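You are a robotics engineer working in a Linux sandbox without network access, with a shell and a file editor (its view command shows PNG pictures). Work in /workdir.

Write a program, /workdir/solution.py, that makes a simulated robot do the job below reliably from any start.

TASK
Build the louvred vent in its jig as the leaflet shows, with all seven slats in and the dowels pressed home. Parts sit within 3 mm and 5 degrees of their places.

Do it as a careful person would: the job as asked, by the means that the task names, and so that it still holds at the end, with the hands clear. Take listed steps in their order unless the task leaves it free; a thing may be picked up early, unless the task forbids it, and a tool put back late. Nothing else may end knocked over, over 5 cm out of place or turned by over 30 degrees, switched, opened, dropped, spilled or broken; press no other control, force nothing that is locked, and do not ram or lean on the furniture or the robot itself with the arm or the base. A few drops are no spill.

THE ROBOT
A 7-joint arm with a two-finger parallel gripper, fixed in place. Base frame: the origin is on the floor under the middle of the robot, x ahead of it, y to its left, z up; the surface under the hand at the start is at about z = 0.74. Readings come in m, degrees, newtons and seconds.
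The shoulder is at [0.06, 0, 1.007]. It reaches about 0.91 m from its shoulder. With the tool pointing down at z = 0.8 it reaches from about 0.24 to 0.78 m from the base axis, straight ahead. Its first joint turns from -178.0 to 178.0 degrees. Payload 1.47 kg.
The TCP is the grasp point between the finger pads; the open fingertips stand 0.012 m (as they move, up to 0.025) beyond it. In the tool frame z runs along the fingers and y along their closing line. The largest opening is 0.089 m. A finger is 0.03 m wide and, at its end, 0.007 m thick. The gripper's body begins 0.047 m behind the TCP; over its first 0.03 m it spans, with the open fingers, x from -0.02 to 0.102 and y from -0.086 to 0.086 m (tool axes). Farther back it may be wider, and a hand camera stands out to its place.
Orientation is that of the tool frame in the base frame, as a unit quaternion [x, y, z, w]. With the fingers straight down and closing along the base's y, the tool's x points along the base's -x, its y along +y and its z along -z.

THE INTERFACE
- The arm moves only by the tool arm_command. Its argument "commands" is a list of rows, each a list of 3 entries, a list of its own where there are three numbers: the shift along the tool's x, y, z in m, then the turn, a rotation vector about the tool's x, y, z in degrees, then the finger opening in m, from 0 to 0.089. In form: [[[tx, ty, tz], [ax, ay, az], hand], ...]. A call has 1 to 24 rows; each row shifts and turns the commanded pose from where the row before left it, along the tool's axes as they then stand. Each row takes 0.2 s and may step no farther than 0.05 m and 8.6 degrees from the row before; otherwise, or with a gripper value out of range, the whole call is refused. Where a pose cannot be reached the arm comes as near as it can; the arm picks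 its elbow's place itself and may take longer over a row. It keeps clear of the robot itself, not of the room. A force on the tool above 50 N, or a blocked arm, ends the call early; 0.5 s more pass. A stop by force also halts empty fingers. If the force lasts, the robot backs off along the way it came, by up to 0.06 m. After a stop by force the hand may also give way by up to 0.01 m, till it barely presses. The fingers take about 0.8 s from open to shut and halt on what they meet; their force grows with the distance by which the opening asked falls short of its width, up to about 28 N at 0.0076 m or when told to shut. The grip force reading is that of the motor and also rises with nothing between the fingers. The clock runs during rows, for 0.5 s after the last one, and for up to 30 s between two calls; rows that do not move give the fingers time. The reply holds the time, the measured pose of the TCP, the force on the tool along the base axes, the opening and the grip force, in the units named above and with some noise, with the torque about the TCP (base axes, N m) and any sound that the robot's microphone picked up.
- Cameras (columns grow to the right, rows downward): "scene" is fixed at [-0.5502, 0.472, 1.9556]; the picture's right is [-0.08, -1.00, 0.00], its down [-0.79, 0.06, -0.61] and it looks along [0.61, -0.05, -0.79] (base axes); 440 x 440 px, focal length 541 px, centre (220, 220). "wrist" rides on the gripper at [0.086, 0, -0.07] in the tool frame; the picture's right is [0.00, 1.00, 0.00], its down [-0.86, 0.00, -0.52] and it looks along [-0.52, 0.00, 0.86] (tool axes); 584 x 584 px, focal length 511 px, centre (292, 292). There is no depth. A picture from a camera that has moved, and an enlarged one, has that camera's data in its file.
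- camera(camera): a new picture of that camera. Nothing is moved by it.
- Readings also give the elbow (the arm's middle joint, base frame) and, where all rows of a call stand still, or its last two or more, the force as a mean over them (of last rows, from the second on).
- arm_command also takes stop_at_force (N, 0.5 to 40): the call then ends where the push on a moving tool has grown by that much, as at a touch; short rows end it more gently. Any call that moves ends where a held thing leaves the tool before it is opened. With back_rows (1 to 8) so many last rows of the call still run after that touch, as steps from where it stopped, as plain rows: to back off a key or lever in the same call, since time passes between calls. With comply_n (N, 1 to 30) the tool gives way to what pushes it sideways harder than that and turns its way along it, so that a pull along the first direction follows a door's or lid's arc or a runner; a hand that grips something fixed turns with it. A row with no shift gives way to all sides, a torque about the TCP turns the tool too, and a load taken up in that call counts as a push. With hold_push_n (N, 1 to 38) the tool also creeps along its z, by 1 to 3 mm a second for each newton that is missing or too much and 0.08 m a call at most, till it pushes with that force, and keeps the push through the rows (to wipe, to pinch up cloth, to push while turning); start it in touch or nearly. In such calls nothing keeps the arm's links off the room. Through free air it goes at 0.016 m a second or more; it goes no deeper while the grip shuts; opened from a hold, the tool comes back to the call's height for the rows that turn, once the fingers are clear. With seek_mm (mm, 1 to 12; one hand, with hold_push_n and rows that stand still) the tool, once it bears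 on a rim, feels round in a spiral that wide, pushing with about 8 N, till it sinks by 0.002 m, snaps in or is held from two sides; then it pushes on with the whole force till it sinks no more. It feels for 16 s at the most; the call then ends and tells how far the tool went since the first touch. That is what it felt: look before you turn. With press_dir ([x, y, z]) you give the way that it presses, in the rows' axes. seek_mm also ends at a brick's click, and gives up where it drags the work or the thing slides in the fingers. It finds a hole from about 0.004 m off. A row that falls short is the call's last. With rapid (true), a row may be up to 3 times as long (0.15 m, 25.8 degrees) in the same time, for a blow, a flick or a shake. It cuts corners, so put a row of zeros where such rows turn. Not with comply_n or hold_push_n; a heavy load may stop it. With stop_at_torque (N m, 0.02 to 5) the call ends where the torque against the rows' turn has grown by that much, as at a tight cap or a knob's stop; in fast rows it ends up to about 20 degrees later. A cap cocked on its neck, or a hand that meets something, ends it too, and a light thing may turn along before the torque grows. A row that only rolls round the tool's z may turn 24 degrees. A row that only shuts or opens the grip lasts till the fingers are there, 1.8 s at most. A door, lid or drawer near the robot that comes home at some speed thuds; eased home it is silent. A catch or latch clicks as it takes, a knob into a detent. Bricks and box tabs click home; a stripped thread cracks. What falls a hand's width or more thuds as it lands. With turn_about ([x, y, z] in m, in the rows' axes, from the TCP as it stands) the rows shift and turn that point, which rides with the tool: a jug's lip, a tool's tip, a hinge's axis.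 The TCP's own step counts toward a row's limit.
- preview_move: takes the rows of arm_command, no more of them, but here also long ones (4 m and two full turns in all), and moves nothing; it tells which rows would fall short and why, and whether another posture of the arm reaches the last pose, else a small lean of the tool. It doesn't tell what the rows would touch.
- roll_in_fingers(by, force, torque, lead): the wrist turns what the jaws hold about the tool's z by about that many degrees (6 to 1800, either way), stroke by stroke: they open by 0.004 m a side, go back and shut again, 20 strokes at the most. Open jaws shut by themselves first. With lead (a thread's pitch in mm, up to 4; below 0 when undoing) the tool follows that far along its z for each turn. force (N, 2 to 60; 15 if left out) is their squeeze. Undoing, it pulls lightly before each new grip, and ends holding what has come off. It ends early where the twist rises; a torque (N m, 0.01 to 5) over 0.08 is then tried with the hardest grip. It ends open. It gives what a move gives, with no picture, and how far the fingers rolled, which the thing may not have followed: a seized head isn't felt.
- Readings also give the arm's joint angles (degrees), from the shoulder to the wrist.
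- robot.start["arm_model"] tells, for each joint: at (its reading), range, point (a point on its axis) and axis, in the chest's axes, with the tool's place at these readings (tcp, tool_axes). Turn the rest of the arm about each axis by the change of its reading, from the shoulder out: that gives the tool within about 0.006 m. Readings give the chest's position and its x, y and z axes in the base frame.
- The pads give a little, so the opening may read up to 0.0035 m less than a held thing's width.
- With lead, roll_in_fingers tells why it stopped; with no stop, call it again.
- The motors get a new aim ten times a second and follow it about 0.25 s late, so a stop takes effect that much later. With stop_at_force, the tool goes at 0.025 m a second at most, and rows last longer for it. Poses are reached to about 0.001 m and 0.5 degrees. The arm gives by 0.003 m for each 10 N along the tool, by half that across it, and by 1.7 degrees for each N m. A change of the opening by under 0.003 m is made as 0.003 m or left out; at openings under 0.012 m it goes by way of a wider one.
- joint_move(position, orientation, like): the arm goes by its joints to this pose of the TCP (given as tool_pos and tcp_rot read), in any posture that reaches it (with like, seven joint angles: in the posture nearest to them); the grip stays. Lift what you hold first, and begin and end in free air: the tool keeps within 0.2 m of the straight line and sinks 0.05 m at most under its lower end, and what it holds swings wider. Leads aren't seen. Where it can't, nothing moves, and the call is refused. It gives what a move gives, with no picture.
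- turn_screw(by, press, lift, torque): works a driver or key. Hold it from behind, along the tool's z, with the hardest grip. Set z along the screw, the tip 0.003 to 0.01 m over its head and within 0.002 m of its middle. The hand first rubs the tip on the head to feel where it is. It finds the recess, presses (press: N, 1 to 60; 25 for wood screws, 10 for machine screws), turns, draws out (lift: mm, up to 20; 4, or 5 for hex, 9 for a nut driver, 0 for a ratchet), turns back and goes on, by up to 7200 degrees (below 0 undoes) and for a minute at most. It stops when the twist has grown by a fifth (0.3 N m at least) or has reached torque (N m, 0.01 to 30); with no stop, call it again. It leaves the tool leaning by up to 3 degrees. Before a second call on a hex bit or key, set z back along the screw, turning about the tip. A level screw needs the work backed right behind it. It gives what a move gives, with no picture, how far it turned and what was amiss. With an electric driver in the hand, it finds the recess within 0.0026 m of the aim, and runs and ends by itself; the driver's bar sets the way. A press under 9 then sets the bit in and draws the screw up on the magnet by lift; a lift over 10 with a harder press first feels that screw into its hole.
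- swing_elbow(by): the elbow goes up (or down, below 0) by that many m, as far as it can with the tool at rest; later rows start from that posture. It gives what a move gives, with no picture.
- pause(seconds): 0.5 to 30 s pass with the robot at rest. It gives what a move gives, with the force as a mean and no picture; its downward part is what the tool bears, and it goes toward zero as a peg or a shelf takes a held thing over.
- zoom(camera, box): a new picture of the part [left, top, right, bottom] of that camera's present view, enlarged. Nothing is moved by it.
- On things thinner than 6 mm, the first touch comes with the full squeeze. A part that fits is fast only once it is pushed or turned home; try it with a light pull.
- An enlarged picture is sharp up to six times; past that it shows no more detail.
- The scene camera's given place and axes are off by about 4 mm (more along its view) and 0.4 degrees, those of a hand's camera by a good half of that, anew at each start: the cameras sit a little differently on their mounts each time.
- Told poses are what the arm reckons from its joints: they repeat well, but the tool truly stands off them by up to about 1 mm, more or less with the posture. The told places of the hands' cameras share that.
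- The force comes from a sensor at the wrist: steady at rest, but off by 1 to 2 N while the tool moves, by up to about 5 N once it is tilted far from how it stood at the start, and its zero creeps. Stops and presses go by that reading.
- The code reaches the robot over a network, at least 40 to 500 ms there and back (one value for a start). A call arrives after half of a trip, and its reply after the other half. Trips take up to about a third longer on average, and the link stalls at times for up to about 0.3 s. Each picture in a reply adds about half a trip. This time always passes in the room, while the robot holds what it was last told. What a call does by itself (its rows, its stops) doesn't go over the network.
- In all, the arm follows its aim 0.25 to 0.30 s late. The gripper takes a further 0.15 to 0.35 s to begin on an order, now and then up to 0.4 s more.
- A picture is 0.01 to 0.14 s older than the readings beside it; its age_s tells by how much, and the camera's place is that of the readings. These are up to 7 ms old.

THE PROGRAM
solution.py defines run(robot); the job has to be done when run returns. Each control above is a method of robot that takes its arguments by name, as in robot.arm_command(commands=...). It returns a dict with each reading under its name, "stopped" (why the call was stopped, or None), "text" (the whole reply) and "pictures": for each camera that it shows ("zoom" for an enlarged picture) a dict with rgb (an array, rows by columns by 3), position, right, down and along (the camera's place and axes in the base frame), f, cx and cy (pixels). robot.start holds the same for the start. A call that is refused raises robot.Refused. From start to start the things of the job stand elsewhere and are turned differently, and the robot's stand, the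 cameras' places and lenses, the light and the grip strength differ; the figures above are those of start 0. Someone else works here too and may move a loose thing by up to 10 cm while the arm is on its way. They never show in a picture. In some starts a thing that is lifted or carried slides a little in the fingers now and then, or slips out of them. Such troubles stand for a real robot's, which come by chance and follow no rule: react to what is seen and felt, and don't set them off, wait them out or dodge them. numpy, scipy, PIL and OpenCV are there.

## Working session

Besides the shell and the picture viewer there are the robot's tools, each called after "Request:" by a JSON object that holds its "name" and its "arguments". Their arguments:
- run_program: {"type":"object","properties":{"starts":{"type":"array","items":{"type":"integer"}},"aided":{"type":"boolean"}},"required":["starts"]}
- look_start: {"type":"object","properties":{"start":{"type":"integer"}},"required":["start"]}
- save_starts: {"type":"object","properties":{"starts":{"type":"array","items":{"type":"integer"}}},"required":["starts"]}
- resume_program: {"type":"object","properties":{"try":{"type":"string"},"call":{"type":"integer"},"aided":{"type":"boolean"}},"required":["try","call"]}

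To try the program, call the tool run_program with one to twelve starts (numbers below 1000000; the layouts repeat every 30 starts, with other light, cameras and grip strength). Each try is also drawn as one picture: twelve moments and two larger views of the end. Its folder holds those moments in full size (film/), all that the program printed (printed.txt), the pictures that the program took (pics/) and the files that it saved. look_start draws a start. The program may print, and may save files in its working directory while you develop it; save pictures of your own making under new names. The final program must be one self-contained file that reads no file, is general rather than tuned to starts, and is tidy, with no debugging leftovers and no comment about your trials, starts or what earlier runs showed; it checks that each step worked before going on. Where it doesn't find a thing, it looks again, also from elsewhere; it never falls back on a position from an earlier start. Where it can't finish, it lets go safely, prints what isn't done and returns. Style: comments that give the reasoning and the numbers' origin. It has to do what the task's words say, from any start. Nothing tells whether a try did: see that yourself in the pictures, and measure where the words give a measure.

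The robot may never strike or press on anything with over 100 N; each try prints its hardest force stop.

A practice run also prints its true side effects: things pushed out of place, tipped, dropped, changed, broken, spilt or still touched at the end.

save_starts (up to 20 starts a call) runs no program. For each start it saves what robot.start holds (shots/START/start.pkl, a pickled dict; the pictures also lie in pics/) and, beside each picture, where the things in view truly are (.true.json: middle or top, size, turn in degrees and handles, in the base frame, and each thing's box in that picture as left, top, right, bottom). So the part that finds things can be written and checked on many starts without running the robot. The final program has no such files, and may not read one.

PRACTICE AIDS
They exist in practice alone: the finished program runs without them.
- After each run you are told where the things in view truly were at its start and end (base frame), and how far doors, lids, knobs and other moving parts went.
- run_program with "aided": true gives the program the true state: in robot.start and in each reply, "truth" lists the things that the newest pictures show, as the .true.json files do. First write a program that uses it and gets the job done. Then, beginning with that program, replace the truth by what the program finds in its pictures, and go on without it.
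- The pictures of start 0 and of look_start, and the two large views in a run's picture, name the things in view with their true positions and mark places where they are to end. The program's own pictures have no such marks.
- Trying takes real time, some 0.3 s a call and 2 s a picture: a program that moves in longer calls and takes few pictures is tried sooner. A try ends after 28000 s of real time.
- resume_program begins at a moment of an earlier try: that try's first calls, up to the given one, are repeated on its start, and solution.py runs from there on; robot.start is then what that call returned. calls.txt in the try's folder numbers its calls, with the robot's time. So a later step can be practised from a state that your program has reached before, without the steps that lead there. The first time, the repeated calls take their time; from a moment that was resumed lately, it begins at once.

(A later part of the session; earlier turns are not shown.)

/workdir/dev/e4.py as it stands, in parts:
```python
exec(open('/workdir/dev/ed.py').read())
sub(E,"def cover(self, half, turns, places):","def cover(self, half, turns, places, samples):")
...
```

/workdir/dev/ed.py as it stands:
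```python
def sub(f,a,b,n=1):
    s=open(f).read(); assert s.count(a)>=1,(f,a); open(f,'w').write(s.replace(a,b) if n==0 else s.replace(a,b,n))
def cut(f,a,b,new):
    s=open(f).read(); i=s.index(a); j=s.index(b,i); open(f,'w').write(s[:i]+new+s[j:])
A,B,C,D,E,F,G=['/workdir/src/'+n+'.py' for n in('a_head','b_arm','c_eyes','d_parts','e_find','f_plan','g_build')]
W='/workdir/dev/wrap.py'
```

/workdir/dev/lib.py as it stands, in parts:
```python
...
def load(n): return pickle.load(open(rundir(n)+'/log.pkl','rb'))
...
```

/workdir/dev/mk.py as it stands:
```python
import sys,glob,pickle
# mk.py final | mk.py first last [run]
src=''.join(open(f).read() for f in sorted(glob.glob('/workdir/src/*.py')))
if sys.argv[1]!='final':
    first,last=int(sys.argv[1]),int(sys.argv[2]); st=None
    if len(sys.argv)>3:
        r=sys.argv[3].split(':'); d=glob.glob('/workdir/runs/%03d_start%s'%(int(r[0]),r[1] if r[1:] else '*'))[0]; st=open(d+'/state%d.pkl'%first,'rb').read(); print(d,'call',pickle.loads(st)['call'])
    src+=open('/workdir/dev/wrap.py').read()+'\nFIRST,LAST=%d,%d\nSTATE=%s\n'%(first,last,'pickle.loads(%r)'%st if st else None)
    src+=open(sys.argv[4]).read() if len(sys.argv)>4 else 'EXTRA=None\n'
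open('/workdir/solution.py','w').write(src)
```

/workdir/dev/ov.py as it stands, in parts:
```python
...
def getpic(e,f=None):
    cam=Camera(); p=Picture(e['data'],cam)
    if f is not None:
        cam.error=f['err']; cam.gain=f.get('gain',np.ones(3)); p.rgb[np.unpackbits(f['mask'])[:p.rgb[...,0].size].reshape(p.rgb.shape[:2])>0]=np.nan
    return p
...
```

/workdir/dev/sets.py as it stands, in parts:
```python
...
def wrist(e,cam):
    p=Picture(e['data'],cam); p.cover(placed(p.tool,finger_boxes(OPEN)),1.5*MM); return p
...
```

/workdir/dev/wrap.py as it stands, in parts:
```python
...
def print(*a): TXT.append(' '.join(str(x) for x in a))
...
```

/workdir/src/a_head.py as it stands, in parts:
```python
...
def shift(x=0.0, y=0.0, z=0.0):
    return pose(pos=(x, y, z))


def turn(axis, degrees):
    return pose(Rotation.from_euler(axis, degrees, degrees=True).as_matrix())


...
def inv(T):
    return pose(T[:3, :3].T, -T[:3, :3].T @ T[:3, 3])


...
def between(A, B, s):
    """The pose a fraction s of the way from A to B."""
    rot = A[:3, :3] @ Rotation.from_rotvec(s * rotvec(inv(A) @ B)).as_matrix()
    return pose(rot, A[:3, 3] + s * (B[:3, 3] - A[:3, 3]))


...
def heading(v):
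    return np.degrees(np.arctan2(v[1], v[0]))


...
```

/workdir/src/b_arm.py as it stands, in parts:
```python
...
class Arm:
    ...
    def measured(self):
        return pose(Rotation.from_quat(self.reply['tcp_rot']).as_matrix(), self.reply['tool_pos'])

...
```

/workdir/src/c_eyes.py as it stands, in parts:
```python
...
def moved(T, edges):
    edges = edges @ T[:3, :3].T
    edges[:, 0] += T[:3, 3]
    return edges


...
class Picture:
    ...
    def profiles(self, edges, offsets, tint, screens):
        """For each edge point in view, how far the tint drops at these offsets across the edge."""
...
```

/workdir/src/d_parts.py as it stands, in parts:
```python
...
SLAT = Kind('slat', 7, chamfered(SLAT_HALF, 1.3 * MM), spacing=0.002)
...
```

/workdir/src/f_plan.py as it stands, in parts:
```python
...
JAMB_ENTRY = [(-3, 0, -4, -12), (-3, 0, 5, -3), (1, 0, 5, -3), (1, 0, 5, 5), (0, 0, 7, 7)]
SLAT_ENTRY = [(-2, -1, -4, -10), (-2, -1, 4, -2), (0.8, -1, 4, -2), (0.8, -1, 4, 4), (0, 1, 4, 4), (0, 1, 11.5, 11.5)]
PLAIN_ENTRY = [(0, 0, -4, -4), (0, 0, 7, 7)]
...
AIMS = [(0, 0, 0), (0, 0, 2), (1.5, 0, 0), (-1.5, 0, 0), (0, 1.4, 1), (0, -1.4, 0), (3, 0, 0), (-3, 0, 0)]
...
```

View /workdir/pics/v.png

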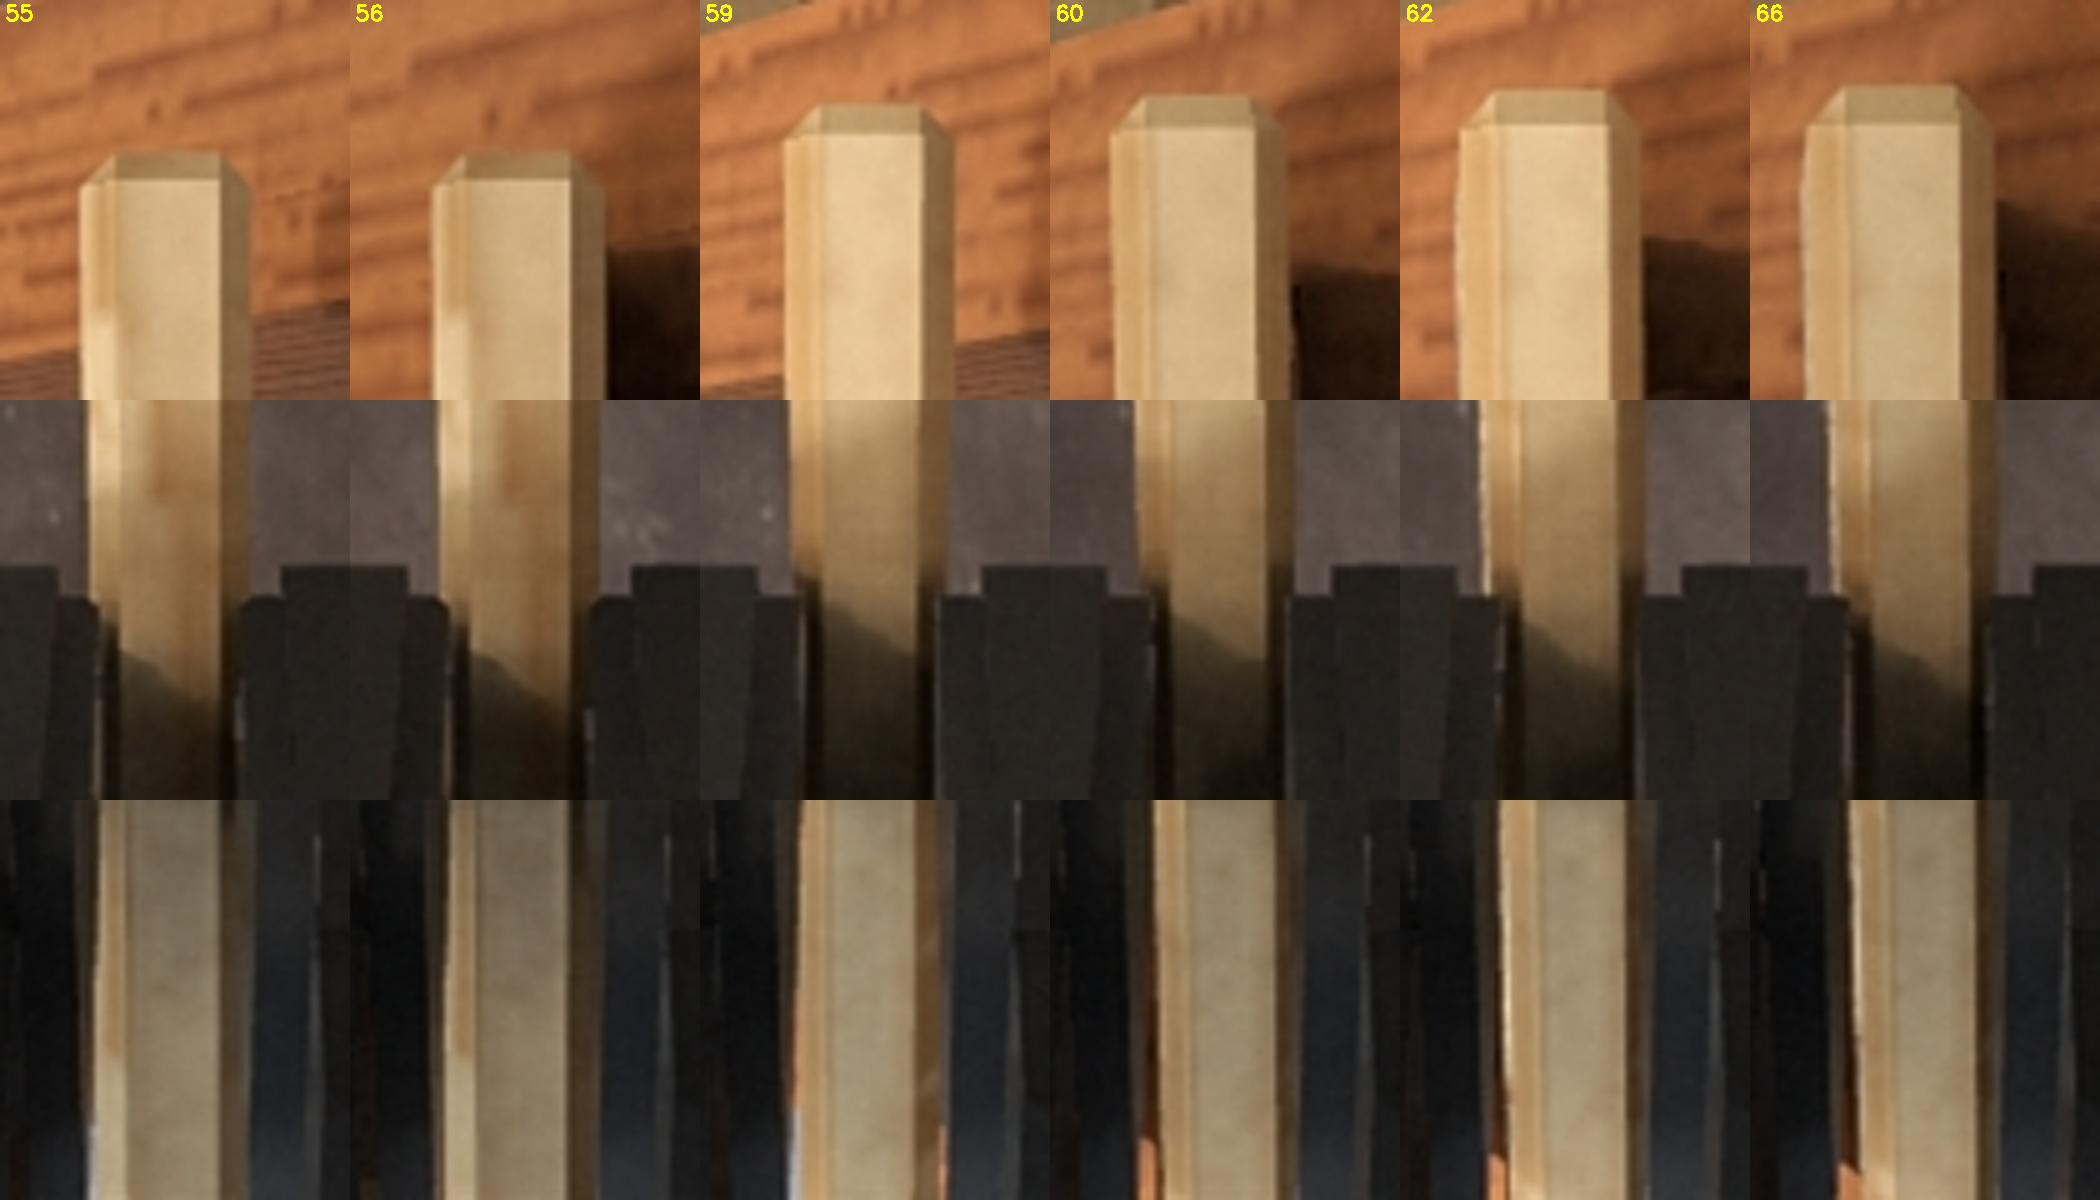

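```bash
cd /workdir && sed -n 1,175p src/c_eyes.py; grep -n "SLAT" src/d_parts.py
```

```text
# ---------------------------------------------------------------------------- seeing

# Mixes of red, green and blue in which a thing stands out as brighter than what is round it.
WOOD = [(1.0, 0.0, -1.0)]             # any wood against the grey bench, the dark plate or its own shaded side
RED = [(1.4, -1.4, 0.0)]              # the frame's red wood, also against pale wood
PALE = WOOD + [(-0.9, 1.5, 0.0)]      # pale wood, also against red wood
LIT = [(0.7, 0.1, -0.35)]              # the lit top of a slat, even where the picture is overexposed
YELLOW = [(0.0, 1.6, -1.6)]
BRIGHT = [(0.3, 0.4, 0.3)]
DARK = [(-0.4, -0.5, -0.4)]
CONTRAST = 25.0            # a step of this many grey levels is more than grain or a soft shadow
TO_RADIANS = np.repeat([1, np.pi / 180], 3)


def shade_gain(brightness):
    """An edge in the shade is weaker by as much as the light is."""
    return 120 / np.clip(brightness, 50, 120)


def edge_points(a, b, out, face, back, spacing):
    """Rows of (point, direction, way out of the thing, normal to face the eye, normal to face away)."""
    length = np.linalg.norm(b - a)
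    count = max(1, round(length / spacing))
    return [[a + (b - a) * (i + 0.5) / count, (b - a) / length, out, face, back] for i in range(count)]


def face_edges(outline, z, spacing=0.003):
    """The rim of a level face: anticlockwise round the material, clockwise round a hole in it."""
    corners, up = np.c_[outline, np.full(len(outline), z)], np.array([0, 0, 1.0])
    return np.array([row for a, b in zip(corners, np.roll(corners, -1, 0))
                     for row in edge_points(a, b, np.cross(b - a, up) / np.linalg.norm(b - a), up, -up, spacing)])


def rectangle(x, y):
    return np.array([(x[0], y[0]), (x[1], y[0]), (x[1], y[1]), (x[0], y[1])])


def hole_edges(x, y, z, radius):
    angles = -np.linspace(0, 2 * np.pi, 20, endpoint=False)
    return face_edges(np.c_[np.cos(angles), np.sin(angles)] * radius / np.cos(np.pi / 20) + (x, y), z, radius)


def hull_edges(corners, spacing=0.003):
    """The edges of a convex body; each counts only while it lies on the body's outline."""
    hull, rows = ConvexHull(corners), []
    normals = hull.equations[:, :3]
    for i, triangle in enumerate(hull.simplices):
        for k, j in enumerate(hull.neighbors[i]):
            if normals[i] @ normals[j] < 0.9999:
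                a, b = corners[np.delete(triangle, k)]
                rows += edge_points(a, b, normals[i] + normals[j], normals[i], normals[j], spacing)
    return np.array(rows)


def crosswise(edges):
    return np.abs(edges[:, 1, 0]) < 0.75


def balanced(edges, times):
    """Only a long thing's few crosswise edges tell its place along itself, so they are counted several times."""
    return np.repeat(edges, np.where(crosswise(edges), times, 1), 0)


def moved(T, edges):
    edges = edges @ T[:3, :3].T
    edges[:, 0] += T[:3, 3]
    return edges


class Camera:
    """Holds how a camera truly sits against its told place, and the gains that undo its colour cast."""

    def __init__(self):
        self.error, self.gain = np.eye(4), np.ones(3)


class Picture:
    def __init__(self, data, camera):
        axes = np.array([data['right'], data['down'], data['along']]).T
        self.told = pose(Rotation.from_matrix(axes).as_matrix(), data['position'])
        self.camera, self.f = camera, data['f']
        self.middle = np.array([data['cx'], data['cy']]) - 0.5
        self.rgb = data['rgb'].astype(np.float32)

    @property
    def pose(self):
        return self.told @ self.camera.error

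    @property
    def tool(self):
        """The wrist camera's place is told more finely than the tool's."""
        return self.told @ inv(WRIST_CAMERA)

    def pixels(self, points):
        p = apply(inv(self.pose), points)
        return self.middle + self.f * p[..., :2] / np.maximum(p[..., 2:], 1e-3)

    def cover(self, boxes, margin):
        """Blank out what these boxes hide."""
        for B, half in boxes:
            points = box_outline([(B, half + margin)], 0.01)
            points = points[apply(inv(self.pose), points)[:, 2] > 0.005]
            if len(points) > 2:
                cv2.fillConvexPoly(self.rgb, cv2.convexHull(self.pixels(points).round().astype(np.int32)), (np.nan,) * 3)

    def sample(self, points, tint):
        """The tint's mixes at an array (rows by columns) of points in the room; NaN where they are not seen."""
        uv = np.clip(self.pixels(points), -9, 9999).astype(np.float32)
        return cv2.remap(self.rgb, uv, None, cv2.INTER_LINEAR, borderValue=(np.nan,) * 3) @ np.float32(
            tint * self.camera.gain).T

    def profiles(self, edges, offsets, tint, screens):
        """For each edge point in view, how far the tint drops at these offsets across the edge."""
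        eye = self.pose[:3, 3]
        point, along, out, face, back = edges.transpose(1, 0, 2)
        distance = np.linalg.norm(point - eye, axis=1)
        ray = (point - eye) / distance[:, None]
        across = np.cross(along, ray)
        size = np.linalg.norm(across, axis=1)
        uv = self.pixels(point)
        seen = (((face * ray).sum(1) < 0) & ((back * ray).sum(1) >= 0) & (size > 0.25)
                & ((uv > 0) & (uv < self.rgb.shape[1])).all(1))
        seen[seen] = first_hit(eye, ray[seen], screens) > distance[seen] - 1.5 * MM
        if not seen.any():
            return np.empty((0, 3)), np.empty((0, 3)), np.empty(0), np.empty((0, len(offsets)))
        across = (across * (np.sign((across * out).sum(1)) / np.maximum(size, 1e-9))[:, None])[seen]
        point, along, pixel = point[seen], along[seen], distance[seen] / self.f
        step = offsets[1] - offsets[0]
        blur = max(1.0, 0.8 * np.median(pixel) / step)
        pad = int(3 * blur + 0.5)
        line = point[:, None] + (offsets[0] + step * np.arange(-pad, len(offsets) + pad))[:, None] * across[:, None]
        values = np.mean([self.sample(line + k * 0.5 * MM * along[:, None], [*tint, *BRIGHT]) for k in (-1, 0, 1)], 0)
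        drop = -gaussian_filter1d(values[..., :-1], blur, 1, order=1, truncate=3).min(2) * blur * np.sqrt(2 * np.pi)
        drop = (drop * shade_gain(maximum_filter1d(np.nan_to_num(values[..., -1]), 2 * pad + 1)))[:, pad:-pad]
        keep = np.isfinite(drop[:, len(offsets) // 2])
        return point[keep], across[keep], pixel[keep], np.nan_to_num(drop[keep])


def fit(edges, guess, pictures, spread, tint=WOOD, screens=(), camera_spread=None):
    """Lay a thing's edges on the pictures.

    spread is how far the guess may be off along (m) and about (degrees) its own axes. With
    camera_spread the camera's mounting is adjusted as well. Returns the pose, the share of the
    edge points in view that lie on a clear edge, and their number.
    """
    sigma = np.r_[spread * TO_RADIANS, camera_spread * TO_RADIANS if camera_spread else np.zeros(6)]
    camera, mounting = pictures[0].camera, pictures[0].camera.error
    lever = np.linalg.norm(edges[:, 0], axis=1).max()
    reach = np.clip(2.5 * max(sigma[:3].max(), sigma[3:6].max() * lever, 2 * sigma[6:9].max()), 3 * MM, 0.03)
    draws = np.random.default_rng(0).normal(size=(1500, 12)) * (np.arange(1500) > 0)[:, None]
    x, T, scatter = np.zeros(12), guess, 1.0   # x counts in spreads
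    reaches = [reach]
    while reaches[-1] > 2.5 * MM:
        reaches.append(reaches[-1] / 2)
    for stage, reach in enumerate(reaches + reaches[-1:] * 2):
        offsets = np.linspace(-reach, reach, 41)
        slopes, pixels, drops = [], [], []
        for picture in pictures:
            point, across, pixel, drop = picture.profiles(moved(T, edges), offsets, tint, screens)
            twists = [np.c_[across @ F[:3, :3], np.cross(point - F[:3, 3], across) @ F[:3, :3]]
                      for F in (T, picture.pose)]
            slopes.append(np.c_[twists[0], -twists[1]] * sigma)
            pixels.append(pixel)
            drops.append(drop)
        slope, pixel, drop = np.vstack(slopes), np.concatenate(pixels), np.vstack(drops)
        if len(drop) < 8:
            camera.error = mounting
            return guess, 0.0, 0
        rows, step = np.arange(len(drop)), offsets[1] - offsets[0]
        change = np.zeros(12)
        if stage < len(reaches) - 1:
            # Far from the answer the nearest edge may be the wrong one, so try many poses first.
            reward = np.pad(gaussian_filter1d(np.tanh(drop / CONTRAST), 1.5), ((0, 0), (1, 1)))
87:JAMB_HALF, SLAT_HALF = (0.15, 0.012, 0.023), (0.0765, 0.0035, 0.025)
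95:SLAT = Kind('slat', 7, chamfered(SLAT_HALF, 1.3 * MM), spacing=0.002)
96:SLAT.tint = LIT + PALE
97:SLAT_TOP = SLAT.edges[SLAT.edges[:, 0, 2] > 0.018]   # what shows of it between its neighbours
98:SLAT_UPRIGHT = np.abs(SLAT.edges[:, 1, 2]) > 0.9
99:SLAT.close = np.vstack([SLAT.edges[SLAT_UPRIGHT],
100:                        balanced(SLAT.edges[~SLAT_UPRIGHT & (crosswise(SLAT.edges) | (SLAT.edges[:, 0, 2] > 0))], 8)])
102:SLAT_CREASE = (SLAT.close[:, 3, 2] > 0.7) & (np.abs(SLAT.close[:, 4, 0]) > 0.99)
103:SLAT.close[SLAT_CREASE, 4] = -SLAT.close[SLAT_CREASE, 3]
104:SLAT_BLOCK = Kind('slat block', 1, CORNERS * (0.045, 0.108, 0.012))
106:PARTS = [*JAMBS.values(), STRIP, RAIL, SLAT, DOWEL]
107:KINDS = PARTS + [SLAT_BLOCK, DOWEL_BLOCK]
```

```bash
cd /workdir && sed -n 175,235p src/c_eyes.py; cat dev/ov.py | head -20
```

```text
            reward = np.pad(gaussian_filter1d(np.tanh(drop / CONTRAST), 1.5), ((0, 0), (1, 1)))
            some = rows[::1 + len(rows) // 500]
            trials = draws * scatter
            at = np.clip(np.rint(trials @ slope[some].T / step).astype(int) + 21, 0, 42)
            change = trials[np.argmax(reward[some, at].mean(1) - 0.002 * ((x + trials) ** 2).sum(1))]
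            scatter /= 2
        expected = slope @ change
        near = np.maximum(reach / 5, 1.5 * pixel)
        peaks = np.pad((drop[:, 1:-1] >= drop[:, :-2]) & (drop[:, 1:-1] > drop[:, 2:]), ((0, 0), (1, 1)))
        merit = peaks * np.maximum(drop, 0) * np.exp(-0.5 * ((offsets - expected[:, None]) / near[:, None]) ** 2)
        at = np.clip(merit.argmax(1), 1, 39)
        before, top, after = (drop[rows, at + k] for k in (-1, 0, 1))
        found = offsets[at] + step * np.clip(0.5 * (after - before) / np.maximum(2 * top - before - after, 1e-6), -1, 1)
        clear = peaks[rows, at] * np.tanh(np.maximum(top, 0) / (2 * CONTRAST)) ** 2
        noise = np.maximum(0.6 * pixel, reach / 12)
        for _ in range(4):
            # Neighbours along an edge share their errors, so ten points count as one.
            weight = clear / (1 + ((found - slope @ change) / noise) ** 2) ** 2 / noise ** 2 / 10
            change = np.linalg.solve(slope.T @ (weight[:, None] * slope) + np.eye(12), slope.T @ (weight * found) - x)
        x += change
        T, camera.error = guess @ nudge(x[:6] * sigma[:6]), mounting @ nudge(x[6:] * sigma[6:])
    on_edge = (clear > 0.1) & (np.abs(found - slope @ change) < np.maximum(1.2 * pixel, 0.5 * MM))
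    return T, on_edge.mean(), int(on_edge.sum())


def fit_closely(edges, guess, picture, spread, tint, screens=(), least=0.4):
    """Like fit, but None unless that share agrees, and the crosswise edges too; the long ones match anywhere along a thing."""
    sigma = spread * TO_RADIANS
    loosest = np.argmax(sigma * np.repeat([1, np.linalg.norm(edges[:, 0], axis=1).max()], 3))
    for off in (0, -1.5, 1.5):
        T = guess @ nudge(off * sigma * np.eye(6)[loosest])
        for _ in range(2):   # the second time the guess no longer pulls
            T, share, count = fit(edges, T, [picture], spread, tint, screens)
        _, ends_share, _ = fit(edges[crosswise(edges)], T, [picture], np.zeros(6), tint, screens)
        if share > least and count > 20 and (ends_share > 0.35 or not spread[0]):
            return T
    return None


class Grain:
    """The marks on a thing's top, noted while it lies at a known place, to know it by in later pictures."""

    def __init__(self, picture, T, half):
        x, y = np.meshgrid(*(np.arange(-h + 0.5 * MM, h - 0.5 * MM, 0.4 * MM) for h in half[:2]))
        points = np.dstack([x, y, np.full(x.shape, half[2])])
        marks = self.marks(picture, picture.pixels(apply(T, points)))
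        clear = np.abs(np.nan_to_num(marks)) > np.nanmedian(np.abs(marks))
        self.points, self.values = points[clear].astype(np.float32), marks[clear]

    @staticmethod
    @functools.lru_cache(2)
    def relief(picture):
        """The fine detail alone, which shade and colour cast leave as it is."""
        grey = np.log(picture.rgb.sum(2) + 30)
        return np.tanh((cv2.GaussianBlur(grey, (5, 5), 1.0) - cv2.GaussianBlur(grey, (11, 11), 2.5)) / 0.015)

    def marks(self, picture, pixels):
        return cv2.remap(self.relief(picture), np.clip(pixels, -9, 9999).astype(np.float32), None, cv2.INTER_LINEAR,
                         borderValue=np.nan)

    def locate(self, picture, guess, pivot):
# ov.py run 'pic list' cols [k] [crop]
exec(open('/workdir/dev/lib.py').read())
def getpic(e,f=None):
    cam=Camera(); p=Picture(e['data'],cam)
    if f is not None:
        cam.error=f['err']; cam.gain=f.get('gain',np.ones(3)); p.rgb[np.unpackbits(f['mask'])[:p.rgb[...,0].size].reshape(p.rgb.shape[:2])>0]=np.nan
    return p
def draw(e,k=1,crop=None):
    im=cv2.resize(e['data']['rgb'],None,fx=k,fy=k,interpolation=cv2.INTER_CUBIC)
    last={}
    for f in e['fits']: last[(f['who'],tuple(np.round(f['guess'][:3,3],2)))]=f
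    for f in last.values():
        p=getpic(e,f); pt,ac,px,dr=p.profiles(moved(f['T'],f['edges'].astype(float)),np.linspace(-.001,.001,11),f['tint'],f['screens'])
        for (u,v),d in zip((p.pixels(pt)+.5)*k-.5,dr): cv2.circle(im,(int(round(u)),int(round(v))),0 if k<1.4 else 1,(0,255,255) if d[3:8].max()>16 else (255,0,255),-1)
    if crop: im=im[int(crop[1]*k):int(crop[3]*k),int(crop[0]*k):int(crop[2]*k)]
    return np.ascontiguousarray(im)
if __name__=='__main__' and len(sys.argv)>3:
    L=load(sys.argv[1]); idx=eval(sys.argv[2]); c=int(sys.argv[3]); k=float(sys.argv[4]) if len(sys.argv)>4 else 1; crop=eval(sys.argv[5]) if len(sys.argv)>5 else None
    ims=[draw(L[i],k,crop) for i in idx]; show(vcat([hcat(ims[i:i+c]) for i in range(0,len(ims),c)]))
```

```bash
cd /workdir && cat dev/lib.py | head -20; cat > dev/sw1.py <<'E'
exec(open('/workdir/dev/ov.py').read().split("if __name__")[0])
exec(open('/workdir/dev/st4.py').read().split("H=np.array")[0])
import pickle
out=[]
for r in rows:
    if r['f'][:3] not in('035','036') and r['ok']: continue
    L=load(r['f'].lstrip('0')); e=L[r['pic']]
    f=[f for f in e['fits'] if f['who']=='see_hold'][0]
    out.append((r,dict(data=e['data'],fits=[f])))
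pickle.dump(out,open('/tmp/sw.pkl','wb')); print(len(out))
E
OMP_NUM_THREADS=1 python dev/sw1.py
```

```text
import glob,pickle,sys,time,json
for f in sorted(glob.glob('/workdir/src/*.py')): exec(compile(open(f).read(),f,'exec'))
np.set_printoptions(precision=3,suppress=True,linewidth=200)
sys.path.insert(0,'/workdir/dev')
from meas import hcat,vcat,show,grid
def rundir(n): return glob.glob('/workdir/runs/%03d_start%s'%(int(str(n).split(':')[0]),(str(n).split(':')+['*'])[1]))[0]
def load(n): return pickle.load(open(rundir(n)+'/log.pkl','rb'))
def P6(T): return np.r_[T[:3,3]*1e3,np.degrees(rotvec(T))].round(2)
def P4(T): return np.r_[T[:3,3]*1e3,heading(T[:3,0])].round(2)
def overlay(pic,items,k=1,crop=None):
    im=u8(pic.rgb)
    im=cv2.resize(im,None,fx=k,fy=k,interpolation=cv2.INTER_CUBIC)
    for e,T in items:
        p=pic.profiles(moved(T,e),np.linspace(-.001,.001,5),WOOD,())[0]
        for u,v in (pic.pixels(p)+.5)*k-.5:
            if 0<=u<im.shape[1]-1 and 0<=v<im.shape[0]-1: cv2.circle(im,(int(round(u)),int(round(v))),0 if k<2 else 1,(0,255,255),-1)
    if crop: im=im[crop[1]*k:crop[3]*k,crop[0]*k:crop[2]*k]
    return np.ascontiguousarray(im)
def ortho(pic,F,ru,rv,res):
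    a,b=np.meshgrid(np.arange(ru[0],ru[1],res),np.arange(rv[0],rv[1],res))
179
```

```bash
cd /workdir && cat > dev/sw2.py <<'E'
exec(open('/workdir/dev/ov.py').read().split("if __name__")[0])
D=pickle.load(open('/tmp/sw.pkl','rb'))
def widths(p,T,xs,tint):
    # T: pose of the slat's centre; returns the measured half-width error (mm) left+right at xs
    z=0.025-0.0013; res=[]
    for s in (1,-1):
        e=np.array([[ (x,s*0.0035,z),(1,0,0),(0,s,0),(0,0,1),(0,0,-1)] for x in xs],float)
        off=np.linspace(-0.001,0.001,41); v=np.full(len(xs),np.nan); w=np.zeros(len(xs))
        for i in range(len(xs)):
            pt,ac,px,dr=p.profiles(moved(T,e[i:i+1]),off,tint,())
            if len(dr):
                k=np.clip(dr[0].argmax(),1,39); a,b,c=dr[0][k-1:k+2]; v[i]=(off[k]+0.00005*np.clip(0.5*(c-a)/max(2*b-a-c,1e-6),-1,1))*1e3; w[i]=b
        res.append((v,w))
    return res
xs=np.arange(-0.05,0.074,0.002)
R=[]
for r,e in D:
    f=e['fits'][0]; p=getpic(e,f); p.rgb=e['data']['rgb'].astype(np.float32)
    # f['T'] is the pivot frame; recover the centre from the edges
    c=(f['edges'][:,0].max(0)+f['edges'][:,0].min(0))/2; c[2]=f['edges'][:,0,2].max()-0.025
    T=f['T']@shift(*c)
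    if (inv(p.tool)@T)[0,0]<0: T=T@turn('z',180)
    (a,wa),(b,wb)=widths(p,T,xs,SLAT.tint)
    R.append((r,a+b,np.minimum(wa,wb)))
pickle.dump(R,open('/tmp/sw2.pkl','wb'))
bins=[(-0.05,-0.035),(-0.035,-0.02),(-0.02,0),(0,0.02),(0.02,0.035),(0.035,0.05),(0.05,0.062),(0.062,0.074)]
import warnings; warnings.simplefilter('ignore')
B=lambda v,w:np.array([np.nanmedian(np.where(w>15,v,np.nan)[(xs>=lo)&(xs<hi)]) for lo,hi in bins])
ok=np.array([B(v,w) for r,v,w in R if r['ok']])
print(np.nanpercentile(ok,[2,10,50,90,98],axis=0).round(2)); print(np.isnan(ok).mean(0))
for r,v,w in R:
    if not r['ok']: print(r['f'],r['step'],B(v,w).round(2),r['h'])
E
OMP_NUM_THREADS=1 python dev/sw2.py
```

```text
[[-1.23 -0.94 -1.42 -1.58 -0.96 -0.96 -0.79 -1.04]
 [-0.48 -0.17 -0.69 -1.15 -0.1  -0.03 -0.02 -0.03]
 [ 0.2   0.19 -0.16 -0.56  0.01  0.02  0.03  0.03]
 [ 0.89  0.63  0.5   0.05  0.07  0.07  0.08  0.08]
 [ 1.33  0.86  0.75  0.62  0.59  0.16  0.39  0.53]]
[0.3333 0.006  0.     0.0476 0.     0.     0.     0.    ]
032:40 slat 5 [ 0.29  0.34 -0.72 -1.85 -0.09 -0.03  0.05 -1.01] [0.76, -0.05, 0.27, -0.08]
032:40 slat 6 [ 0.17 -0.29 -0.83 -0.37 -0.25 -0.15 -0.07 -1.03] [2.37, -0.05, -0.09, 0.0]
034:79 slat 7 [-0.51 -0.01 -0.74 -0.55 -0.1  -0.06 -0.    0.04] [1.88, 0.36, -0.18, 0.07]
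035:62 slat 4 [  nan  0.09 -0.03 -1.11  0.02  0.05  0.07  0.12] [-0.07, -0.44, -0.12, 0.12]
035:73 slat 5 [ 0.49  0.06 -0.7  -0.71 -0.32 -0.27 -0.14 -0.16] [2.13, 0.25, -0.63, 0.08]
036:90 slat 2 [  nan  0.26  0.38 -0.44 -0.2  -0.1  -0.08 -0.09] [0.9, 0.04, -1.33, 0.26]
036:90 slat 7 [ 0.48 -0.29 -0.58 -0.43 -0.15 -0.04  0.    0.02] [1.14, 0.06, -0.84, 0.11]
036:93 slat 7 [ 0.   -0.   -0.54 -1.29 -0.07  0.02  0.04 -0.02] [0.86, -0.12, 0.55, -0.14]
036:94 slat 6 [  nan -0.12 -0.82 -0.9  -0.06 -0.08  0.04  0.08] [2.12, -0.34, -0.05, -0.06]
036:96 slat 3 [-0.4   0.35 -0.6    nan -0.07 -0.05 -0.04 -0.03] [0.02, 0.26, -0.55, 0.18]
036:96 slat 4 [ 0.18  0.39 -0.8    nan -0.22 -0.15 -0.08 -0.04] [1.95, 0.22, -0.82, 0.15]
```

```bash
cd /workdir && cat > /tmp/e3.py <<'E'
exec(open('/workdir/dev/ed.py').read())
sub(F,"SLAT_ENTRY = [(-2, -1, -4, -10), (-2, -1, 4, -2),","SLAT_ENTRY = [(-4, -1, -4, -10), (-4, -1, 4, -2),")
E
python /tmp/e3.py; python dev/mk.py 9 11 36:94
```

```text
/workdir/runs/036_start94 call 245
```

Request:
{"name": "resume_program", "arguments": {"try": "036_start94", "call": 245}}

```text
start 94: the program ran to its end; ended at 694 s after 95 calls; force stops 0; side effects: none; picture: runs/037_start94/film.png
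truly, at the start (base frame, m): jamb middle [0.217, 0.429, 0.763], turned -138.0 degrees; end rail middle [0.413, 0.074, 0.763], turned 44.0 degrees; cover strip middle [0.099, 0.558, 0.747], turned 46.0 degrees; jamb middle [0.214, 0.517, 0.763], turned -128.0 degrees; end rail middle [0.503, 0.043, 0.763], turned 43.0 degrees; cover strip middle [0.189, 0.741, 0.747], turned 47.0 degrees; slat middle [0.608, 0.277, 0.773], turned -37.0 degrees; slat middle [0.591, 0.251, 0.773], turned -37.0 degrees; slat middle [0.569, 0.229, 0.773], turned -37.0 degrees; slat middle [0.552, 0.203, 0.773], turned -37.0 degrees; slat middle [0.535, 0.177, 0.773], turned -37.0 degrees; slat middle [0.513, 0.155, 0.773], turned -37.0 degrees; slat middle [0.496, 0.129, 0.773], turned -37.0 degrees; dowel middle [0.698, 0.405, 0.745], turned -32.0 degrees; dowel middle [0.698, 0.324, 0.745], turned 92.0 degrees; dowel middle [0.395, 0.155, 0.745], turned 80.0 degrees
truly, at the end (base frame, m): jamb middle [0.288, 0.419, 0.775], turned -135.0 degrees; end rail middle [0.254, 0.268, 0.775], turned 45.0 degrees; cover strip middle [0.099, 0.558, 0.747], turned 46.0 degrees; jamb middle [0.405, 0.303, 0.775], turned -135.0 degrees; end rail middle [0.44, 0.453, 0.775], turned 45.0 degrees; cover strip middle [0.189, 0.741, 0.747], turned 47.0 degrees; slat middle [0.413, 0.426, 0.777], turned 135.0 degrees; slat middle [0.39, 0.405, 0.777], turned 135.0 degrees; slat middle [0.369, 0.382, 0.777], turned 135.0 degrees; slat middle [0.347, 0.36, 0.777], turned 135.0 degrees; slat middle [0.325, 0.338, 0.777], turned 135.0 degrees; slat middle [0.303, 0.316, 0.777], turned 135.0 degrees; slat middle [0.281, 0.295, 0.777], turned 135.0 degrees; dowel middle [0.395, 0.155, 0.745], turned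 80.0 degrees; dowel middle [0.361, 0.069, 0.745], turned -109.0 degrees; leaflet middle [0.541, 0.626, 0.873], turned -35.0 degrees
END call 340 t 693.2 real 712
```

```bash
cd /workdir && grep -v "see_part\|^$\|look_into\|frame \[" runs/037_start94/log.txt | cut -c1-150 | head -80
```

```text
STEP 9 slat 6 call 245 t 526.9 real 426
    at [592.4 250.1 877.1 142.6] q [  15   38    4   78   17   78 -130] off [ 0.36 -0.01 -0.09]
    call 250 t 537.6 F [0.0, 0.1, 0.7] M [-0.02, -0.06, -0.01] w 0.0168 
    call 252 t 541.1 F [-0.1, -0.3, 0.4] M [0.04, -0.06, -0.04] w 0.0072 
  picked slat grip [ -2.59   0.    38.28 176.39   0.    35.89] cost 0.46 w 0.0072
    at [325.3 359.7 856.3 -61.4] q [  47   -1   17  148  -95   35 -157] off [0.39 0.1  0.04]
    hold pic 1 True [ 1.57 -0.34 -0.55  0.03]
    fit see_frame pic 1 d [-0.62 -0.03 -0.23  0.    0.    0.12] share 0.97 n 183
    call 256 t 550.6 F [-0.1, -0.5, 0.2] M [0.04, 0.02, 0.03] w 0.0068 
    call 257 t 556.0 F [-2.7, -1.6, 6.8] M [-0.12, -0.21, -0.08] w 0.0072 
    call 258 t 556.9 F [-2.5, -1.3, 6.5] M [-0.13, -0.24, -0.07] w 0.0072 
    hold pic 2 True [ 0.23  0.41  0.65 -0.22]
    seat error 50.1 0.5 0.7
  entered False aim (0, 0, 0) drift [0.53 0.47 0.15 0.08]
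    call 260 t 557.9 F [0.6, 0.7, 1.6] M [0.01, -0.05, 0.0] w 0.0072 
    call 261 t 559.6 F [0.0, -0.3, 0.5] M [0.03, 0.05, 0.01] w 0.0072 
  backed out True
    hold pic 3 True [-0.28 -0.27  0.73 -0.29]
    fit see_frame pic 3 d [-0.51  0.17 -0.1   0.    0.    0.13] share 0.96 n 181
    call 264 t 562.8 F [0.1, -0.1, 0.4] M [0.0, 0.05, 0.0] w 0.0072 
    call 265 t 568.3 F [-1.6, -0.4, 4.7] M [-0.12, -0.23, -0.04] w 0.0072 
    call 266 t 569.4 F [-1.6, -0.2, 4.6] M [-0.13, -0.25, -0.03] w 0.0072 
    hold pic 4 True [-0.07  0.17  0.67 -0.24]
    seat error 49.7 0.7 0.8
  entered False aim (0, 0, 2) drift [0.61 0.22 0.08 0.09]
    call 268 t 570.5 F [0.9, 0.8, 2.1] M [0.11, -0.06, -0.02] w 0.0072 
    call 269 t 572.1 F [0.1, -0.1, 0.3] M [0.01, 0.05, -0.01] w 0.0072 
  backed out True
    hold pic 5 True [-0.12 -0.27  0.25 -0.19]
    fit see_frame pic 5 d [-0.7   0.14 -0.24  0.    0.    0.14] share 0.97 n 181
    call 272 t 575.3 F [0.2, -0.1, 0.3] M [0.01, 0.05, 0.0] w 0.0072 
    call 273 t 580.8 F [-2.3, -1.9, 6.3] M [-0.26, -0.27, -0.11] w 0.0072 
    call 274 t 581.6 F [-2.1, -1.6, 6.1] M [-0.27, -0.28, -0.11] w 0.0072 
    hold pic 6 True [-0.1   0.17  0.63 -0.28]
    seat error 49.7 2.2 0.9
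  entered False aim (1.5, 0, 0) drift [0.72 0.43 0.09 0.1 ]
    call 276 t 582.8 F [0.4, 1.2, 1.7] M [0.06, 0.0, -0.05] w 0.0072 
    call 277 t 584.4 F [0.2, -0.3, 0.0] M [0.04, 0.04, 0.01] w 0.0072 
  backed out True
    hold pic 7 True [-0.05 -0.23 -0.01 -0.15]
    fit see_frame pic 7 d [-0.66 -0.12 -0.09  0.    0.    0.14] share 0.97 n 180
    call 280 t 587.6 F [0.0, 0.0, 0.3] M [0.0, 0.04, -0.01] w 0.0072 
    call 281 t 593.0 F [-4.2, -1.1, 6.5] M [-0.29, -0.36, 0.01] w 0.0072 
    call 282 t 593.9 F [-3.7, -1.0, 6.4] M [-0.29, -0.36, 0.05] w 0.0072 
    hold pic 8 True [-0.3   0.3   0.04 -0.11]
    seat error 50.1 1.0 1.0
  entered False aim (-1.5, 0, 0) drift [0.52 0.43 0.31 0.1 ]
    call 284 t 594.9 F [0.0, 0.7, 3.4] M [-0.05, -0.21, 0.12] w 0.0072 
    call 285 t 596.6 F [0.1, 0.0, 0.4] M [-0.01, 0.06, -0.02] w 0.0072 
  backed out True
    hold pic 9 True [ 0.03 -0.38 -0.42 -0.02]
    fit see_frame pic 9 d [-0.55  0.04 -0.17  0.    0.    0.16] share 0.97 n 182
    call 288 t 599.8 F [0.3, -0.2, 0.3] M [0.01, 0.07, 0.01] w 0.0072 
    call 289 t 605.2 F [-2.8, -1.8, 8.4] M [-0.13, -0.33, -0.16] w 0.0072 
    call 290 t 606.2 F [-2.7, -1.6, 8.1] M [-0.12, -0.38, -0.14] w 0.0072 
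    hold pic 10 True [-0.13  0.1   0.81 -0.32]
    seat error 50.7 1.8 1.0
  entered False aim (0, 1.4, 1) drift [0.56 0.35 0.12 0.11]
    call 292 t 607.3 F [2.2, 1.7, 3.6] M [0.04, -0.21, 0.0] w 0.0072 
    call 293 t 608.9 F [0.8, -0.2, 0.8] M [0.05, 0.02, -0.07] w 0.0072 
  backed out True
    hold pic 11 True [ 0.01 -0.16 -0.24 -0.06]
    fit see_frame pic 11 d [-0.89  0.01 -0.31  0.    0.    0.17] share 0.98 n 182
    call 296 t 612.1 F [0.3, -0.2, 0.4] M [0.01, 0.08, 0.01] w 0.0072 
    call 297 t 613.0 F [0.2, -0.3, 0.2] M [0.03, 0.06, 0.02] w 0.0072 
    call 298 t 618.4 F [-2.0, -2.3, 4.9] M [-0.29, -0.32, -0.1] w 0.0072 
    call 299 t 619.2 F [-1.4, -2.0, 4.6] M [-0.3, -0.28, -0.06] w 0.0072 
    hold pic 12 True [-0.16  0.13  0.52 -0.29]
    seat error 49.9 1.6 1.1
  entered False aim (0, -1.4, 0) drift [0.79 0.63 0.2  0.12]
    call 301 t 620.3 F [0.7, 0.6, 2.0] M [-0.08, -0.07, 0.05] w 0.0072 
    call 302 t 622.0 F [0.4, -0.2, 0.1] M [0.02, 0.05, 0.01] w 0.0072 
  backed out True
    hold pic 13 True [-0.01 -0.19 -0.08 -0.06]
    fit see_frame pic 13 d [-0.64 -0.06 -0.07  0.    0.    0.16] share 0.98 n 182
    call 305 t 625.2 F [0.6, -0.2, 0.1] M [0.03, 0.07, 0.02] w 0.0072 
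    call 306 t 630.7 F [2.3, -2.5, 2.2] M [0.02, -0.01, -0.04] w 0.0072 
    call 307 t 631.5 F [2.3, -2.3, 2.1] M [0.01, -0.01, -0.06] w 0.0072 
    call 308 t 633.7 F [2.3, -2.5, 1.0] M [-0.02, 0.0, -0.08] w 0.0072 
    hold pic 14 True [-0.29 -0.04 -1.28  0.35]
```

```bash
cd /workdir && cat > dev/x_slat.py <<'E'
def EXTRA(b):
    arm=b.arm; fol=arm.follow; N=[0]
    def truth(seat,tag):
        r=b.robot.camera(camera='wrist'); believed=arm.measured@b.hold
        ts=[t for t in r.get('truth',[]) if 'slat' in str(t.get('name',t.get('what',t)))[:40] ]
        if N[0]==0: print('TRUTH keys',ts[:1])
        N[0]+=1
        try:
            t=min(ts,key=lambda t:np.linalg.norm(np.array(t['middle'])-believed[:3,3]))
            print('   ',tag,'true-believed',((np.array(t['middle'])-believed[:3,3])@seat.frame[:3,:3]*1e3).round(1),'turn',t.get('turn',t.get('turn_deg')),'believed',round(heading(believed[:3,0]),1))
        except Exception as e: print('err',e)
    def follow(poses,**k):
        if sys._getframe(1).f_code.co_name=='enter' and len(poses)>6:
            seat=b.engaged; R=seat.frame[:3,:3]; F0=np.array(arm.reply['ft_force']); M0=np.array(arm.reply['torque'])
            truth(seat,'start')
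            for i,T in enumerate(poses[::3]):
                for s in (0.5,1):
                    A=arm.aim if s==0.5 else A
                    r=fol([between(A,T,s)],rest=2,**k)
                    print('   ST',i+s,'dF',((arm.reply['ft_force']-F0)@R).round(1),'dM',((arm.reply['torque']-M0)@R).round(2),'w',arm.reply['width'])
                truth(seat,'')
            return r
        return fol(poses,**k)
    arm.follow=follow
    AIMS[:]=AIMS[:1]
    def stop(): raise SystemError('stop')
    b.recover=stop
E
python dev/mk.py 9 10 36:94 dev/x_slat.py; python - <<'E'
import json,glob
f=sorted(glob.glob('/workdir/shots/*/*wrist.true.json')+glob.glob('/workdir/shots/*/pics/*scene.true.json'))[0]; print(open(f).read()[:500])
E
```

```text
/workdir/runs/036_start94 call 245
{"time_s": 0.0, "things": [{"name": "jamb", "centre": [0.227, 0.441, 0.763], "size": [0.3, 0.024, 0.046], "yaw": -137.0, "tilt": 0, "foot_top_z": [0.74, 0.786], "box": [163, 224, 254, 304]}, {"name": "end rail", "centre": [0.417, 0.106, 0.763], "size": [0.018, 0.153, 0.046], "yaw": 55.0, "tilt": 0, "foot_top_z": [0.74, 0.786], "box": [305, 176, 333, 222]}, {"name": "cover strip", "centre": [0.097, 0.594, 0.747], "size": [0.3, 0.034, 0.014], "yaw": -137.0, "tilt": 0, "foot_top_z": [0.74, 0.754], 
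```

Request:
{"name": "resume_program", "arguments": {"try": "036_start94", "call": 245, "aided": true}}

```text
start 94: the program ran to its end; ended at 580 s after 34 calls; force stops 0; side effects: none; picture: runs/038_start94/film.png
truly, at the start (base frame, m): jamb middle [0.217, 0.429, 0.763], turned -138.0 degrees; end rail middle [0.413, 0.074, 0.763], turned 44.0 degrees; cover strip middle [0.099, 0.558, 0.747], turned 46.0 degrees; jamb middle [0.214, 0.517, 0.763], turned -128.0 degrees; end rail middle [0.503, 0.043, 0.763], turned 43.0 degrees; cover strip middle [0.189, 0.741, 0.747], turned 47.0 degrees; slat middle [0.608, 0.277, 0.773], turned -37.0 degrees; slat middle [0.591, 0.251, 0.773], turned -37.0 degrees; slat middle [0.569, 0.229, 0.773], turned -37.0 degrees; slat middle [0.552, 0.203, 0.773], turned -37.0 degrees; slat middle [0.535, 0.177, 0.773], turned -37.0 degrees; slat middle [0.513, 0.155, 0.773], turned -37.0 degrees; slat middle [0.496, 0.129, 0.773], turned -37.0 degrees; dowel middle [0.698, 0.405, 0.745], turned -32.0 degrees; dowel middle [0.698, 0.324, 0.745], turned 92.0 degrees; dowel middle [0.395, 0.155, 0.745], turned 80.0 degrees
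truly, at the end (base frame, m): jamb middle [0.288, 0.418, 0.775], turned -135.0 degrees; end rail middle [0.254, 0.268, 0.775], turned 45.0 degrees; cover strip middle [0.099, 0.558, 0.747], turned 46.0 degrees; jamb middle [0.405, 0.303, 0.775], turned -135.0 degrees; end rail middle [0.439, 0.453, 0.775], turned 45.0 degrees; cover strip middle [0.189, 0.741, 0.747], turned 47.0 degrees; slat middle [0.608, 0.277, 0.773], turned -37.0 degrees; slat middle [0.391, 0.404, 0.777], turned 135.0 degrees; slat middle [0.369, 0.382, 0.777], turned 135.0 degrees; slat middle [0.346, 0.361, 0.777], turned 135.0 degrees; slat middle [0.324, 0.339, 0.777], turned 135.0 degrees; slat middle [0.303, 0.316, 0.777], turned 135.0 degrees; slat middle [0.281, 0.294, 0.777], turned 135.0 degrees; dowel middle [0.395, 0.155, 0.745], turned 80.0 degrees; dowel middle [0.361, 0.069, 0.745], turned -109.0 degrees; leaflet middle [0.541, 0.626, 0.873], turned -35.0 degrees
END call 279 t 580.1 real 71
```

```bash
cd /workdir && grep -v "see_part\|^$\|look_into\|frame \[\|  call" runs/038_start94/log.txt | cut -c1-400 | head -32
```

```text
STEP 9 slat 6 call 245 t 526.9 real 0
    at [592.4 250.1 877.1 142.6] q [  15   38    4   78   17   78 -130] off [-0.01 -0.25  0.3 ]
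  picked slat grip [ -2.59   0.    38.28 176.39   0.    35.89] cost 0.46 w 0.0068
    at [325.6 359.1 856.5 -61.4] q [  46   -1   17  148  -95   35 -158] off [ 0.45 -0.69 -0.13]
    hold pic 1 True [ 0.45 -0.29 -0.06  0.  ]
    fit see_frame pic 1 d [-0.61  0.09 -0.26  0.    0.    0.11] share 0.97 n 184
TRUTH keys [{'name': 'slat', 'centre': [0.608, 0.277, 0.773], 'size': [0.153, 0.007, 0.05], 'yaw': -37.0, 'tilt': 0, 'foot_top_z': [0.748, 0.798]}]
err 'middle'
   ST 0.5 dF [ 0.3 -0.1 -0.3] dM [ 0.01  0.06 -0.02] w 0.0068
   ST 1 dF [ 0.1 -0.3 -0.1] dM [ 0.05  0.02 -0.03] w 0.0068
err 'middle'
   ST 1.5 dF [-0.1 -0.2  0. ] dM [ 0.04 -0.03 -0.03] w 0.0068
   ST 2 dF [ 0.6 -0.2 -0.2] dM [ 0.02 -0.02 -0.01] w 0.0068
err 'middle'
   ST 2.5 dF [ 1.1 -0.4 -0.3] dM [-0.   -0.02  0.  ] w 0.0068
   ST 3 dF [ 0.9 -0.2 -0.1] dM [ 0.03  0.01 -0.03] w 0.0068
err 'middle'
   ST 3.5 dF [ 0.3 -0.5 -0.1] dM [ 0.01  0.01 -0.04] w 0.0068
   ST 4 dF [-0.9 -2.4 -0. ] dM [-0.14  0.05 -0.03] w 0.0068
err 'middle'
   ST 4.5 dF [ 0.3 -3.3  0.8] dM [-0.18 -0.02 -0.03] w 0.0072
   ST 5 dF [ 1.  -3.1  0.5] dM [-0.13 -0.04 -0.05] w 0.0072
err 'middle'
    hold pic 2 True [-0.02 -0.01 -0.02 -0.04]
    seat error 29.9 0.7 0.2
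  entered True aim (0, 0, 0) drift [0.59 0.43 0.06 0.08]
    at [302.6 405.3 973.5 135.1] q [ 46  -1  11 117   7  62 -82] off [ 0.28 -0.38 -0.16]
    fit see_seated pic 3 d [ 0.    0.    0.48 -0.   -0.02  0.  ] share 1.00 n 70
  checked, left 0.5
END call 279 t 580.1 real 71
```

```bash
cd /workdir && cat > dev/x_slat.py <<'E'
def EXTRA(b):
    arm=b.arm; fol=arm.follow
    def follow(poses,**k):
        if sys._getframe(1).f_code.co_name=='enter' and len(poses)>6:
            seat=b.engaged; R=seat.frame[:3,:3]; F0=np.array(arm.reply['ft_force']); M0=np.array(arm.reply['torque'])
            for i,T in enumerate(poses[::3]):
                for s in (0.5,1):
                    A=arm.aim if s==0.5 else A
                    r=fol([between(A,T,s)],rest=2,**k)
                    print('   ST',i+s,'dF',((arm.reply['ft_force']-F0)@R).round(1),'dM',((arm.reply['torque']-M0)@R).round(2),'w',arm.reply['width'])
            return r
        return fol(poses,**k)
    arm.follow=follow
    AIMS[:]=AIMS[:2]
    def stop(): raise SystemError('stop')
    b.recover=stop
E
python dev/mk.py 9 10 36:94 dev/x_slat.py
```

```text
/workdir/runs/036_start94 call 245
```

Request:
{"name": "resume_program", "arguments": {"try": "036_start94", "call": 245}}

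```text
start 94: the program ran to its end; ended at 580 s after 31 calls; force stops 0; side effects: none; picture: runs/039_start94/film.png
truly, at the start (base frame, m): jamb middle [0.217, 0.429, 0.763], turned -138.0 degrees; end rail middle [0.413, 0.074, 0.763], turned 44.0 degrees; cover strip middle [0.099, 0.558, 0.747], turned 46.0 degrees; jamb middle [0.214, 0.517, 0.763], turned -128.0 degrees; end rail middle [0.503, 0.043, 0.763], turned 43.0 degrees; cover strip middle [0.189, 0.741, 0.747], turned 47.0 degrees; slat middle [0.608, 0.277, 0.773], turned -37.0 degrees; slat middle [0.591, 0.251, 0.773], turned -37.0 degrees; slat middle [0.569, 0.229, 0.773], turned -37.0 degrees; slat middle [0.552, 0.203, 0.773], turned -37.0 degrees; slat middle [0.535, 0.177, 0.773], turned -37.0 degrees; slat middle [0.513, 0.155, 0.773], turned -37.0 degrees; slat middle [0.496, 0.129, 0.773], turned -37.0 degrees; dowel middle [0.698, 0.405, 0.745], turned -32.0 degrees; dowel middle [0.698, 0.324, 0.745], turned 92.0 degrees; dowel middle [0.395, 0.155, 0.745], turned 80.0 degrees
truly, at the end (base frame, m): jamb middle [0.288, 0.418, 0.775], turned -135.0 degrees; end rail middle [0.254, 0.268, 0.775], turned 45.0 degrees; cover strip middle [0.099, 0.558, 0.747], turned 46.0 degrees; jamb middle [0.405, 0.303, 0.775], turned -135.0 degrees; end rail middle [0.439, 0.453, 0.775], turned 45.0 degrees; cover strip middle [0.189, 0.741, 0.747], turned 47.0 degrees; slat middle [0.608, 0.277, 0.773], turned -37.0 degrees; slat middle [0.39, 0.404, 0.777], turned 135.0 degrees; slat middle [0.369, 0.382, 0.777], turned 135.0 degrees; slat middle [0.346, 0.361, 0.777], turned 135.0 degrees; slat middle [0.324, 0.339, 0.777], turned 135.0 degrees; slat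 middle [0.303, 0.316, 0.777], turned 135.0 degrees; slat middle [0.281, 0.294, 0.777], turned 135.0 degrees; dowel middle [0.395, 0.155, 0.745], turned 80.0 degrees; dowel middle [0.361, 0.069, 0.745], turned -109.0 degrees; leaflet middle [0.541, 0.626, 0.873], turned -35.0 degrees
END call 276 t 579.9 real 72
```

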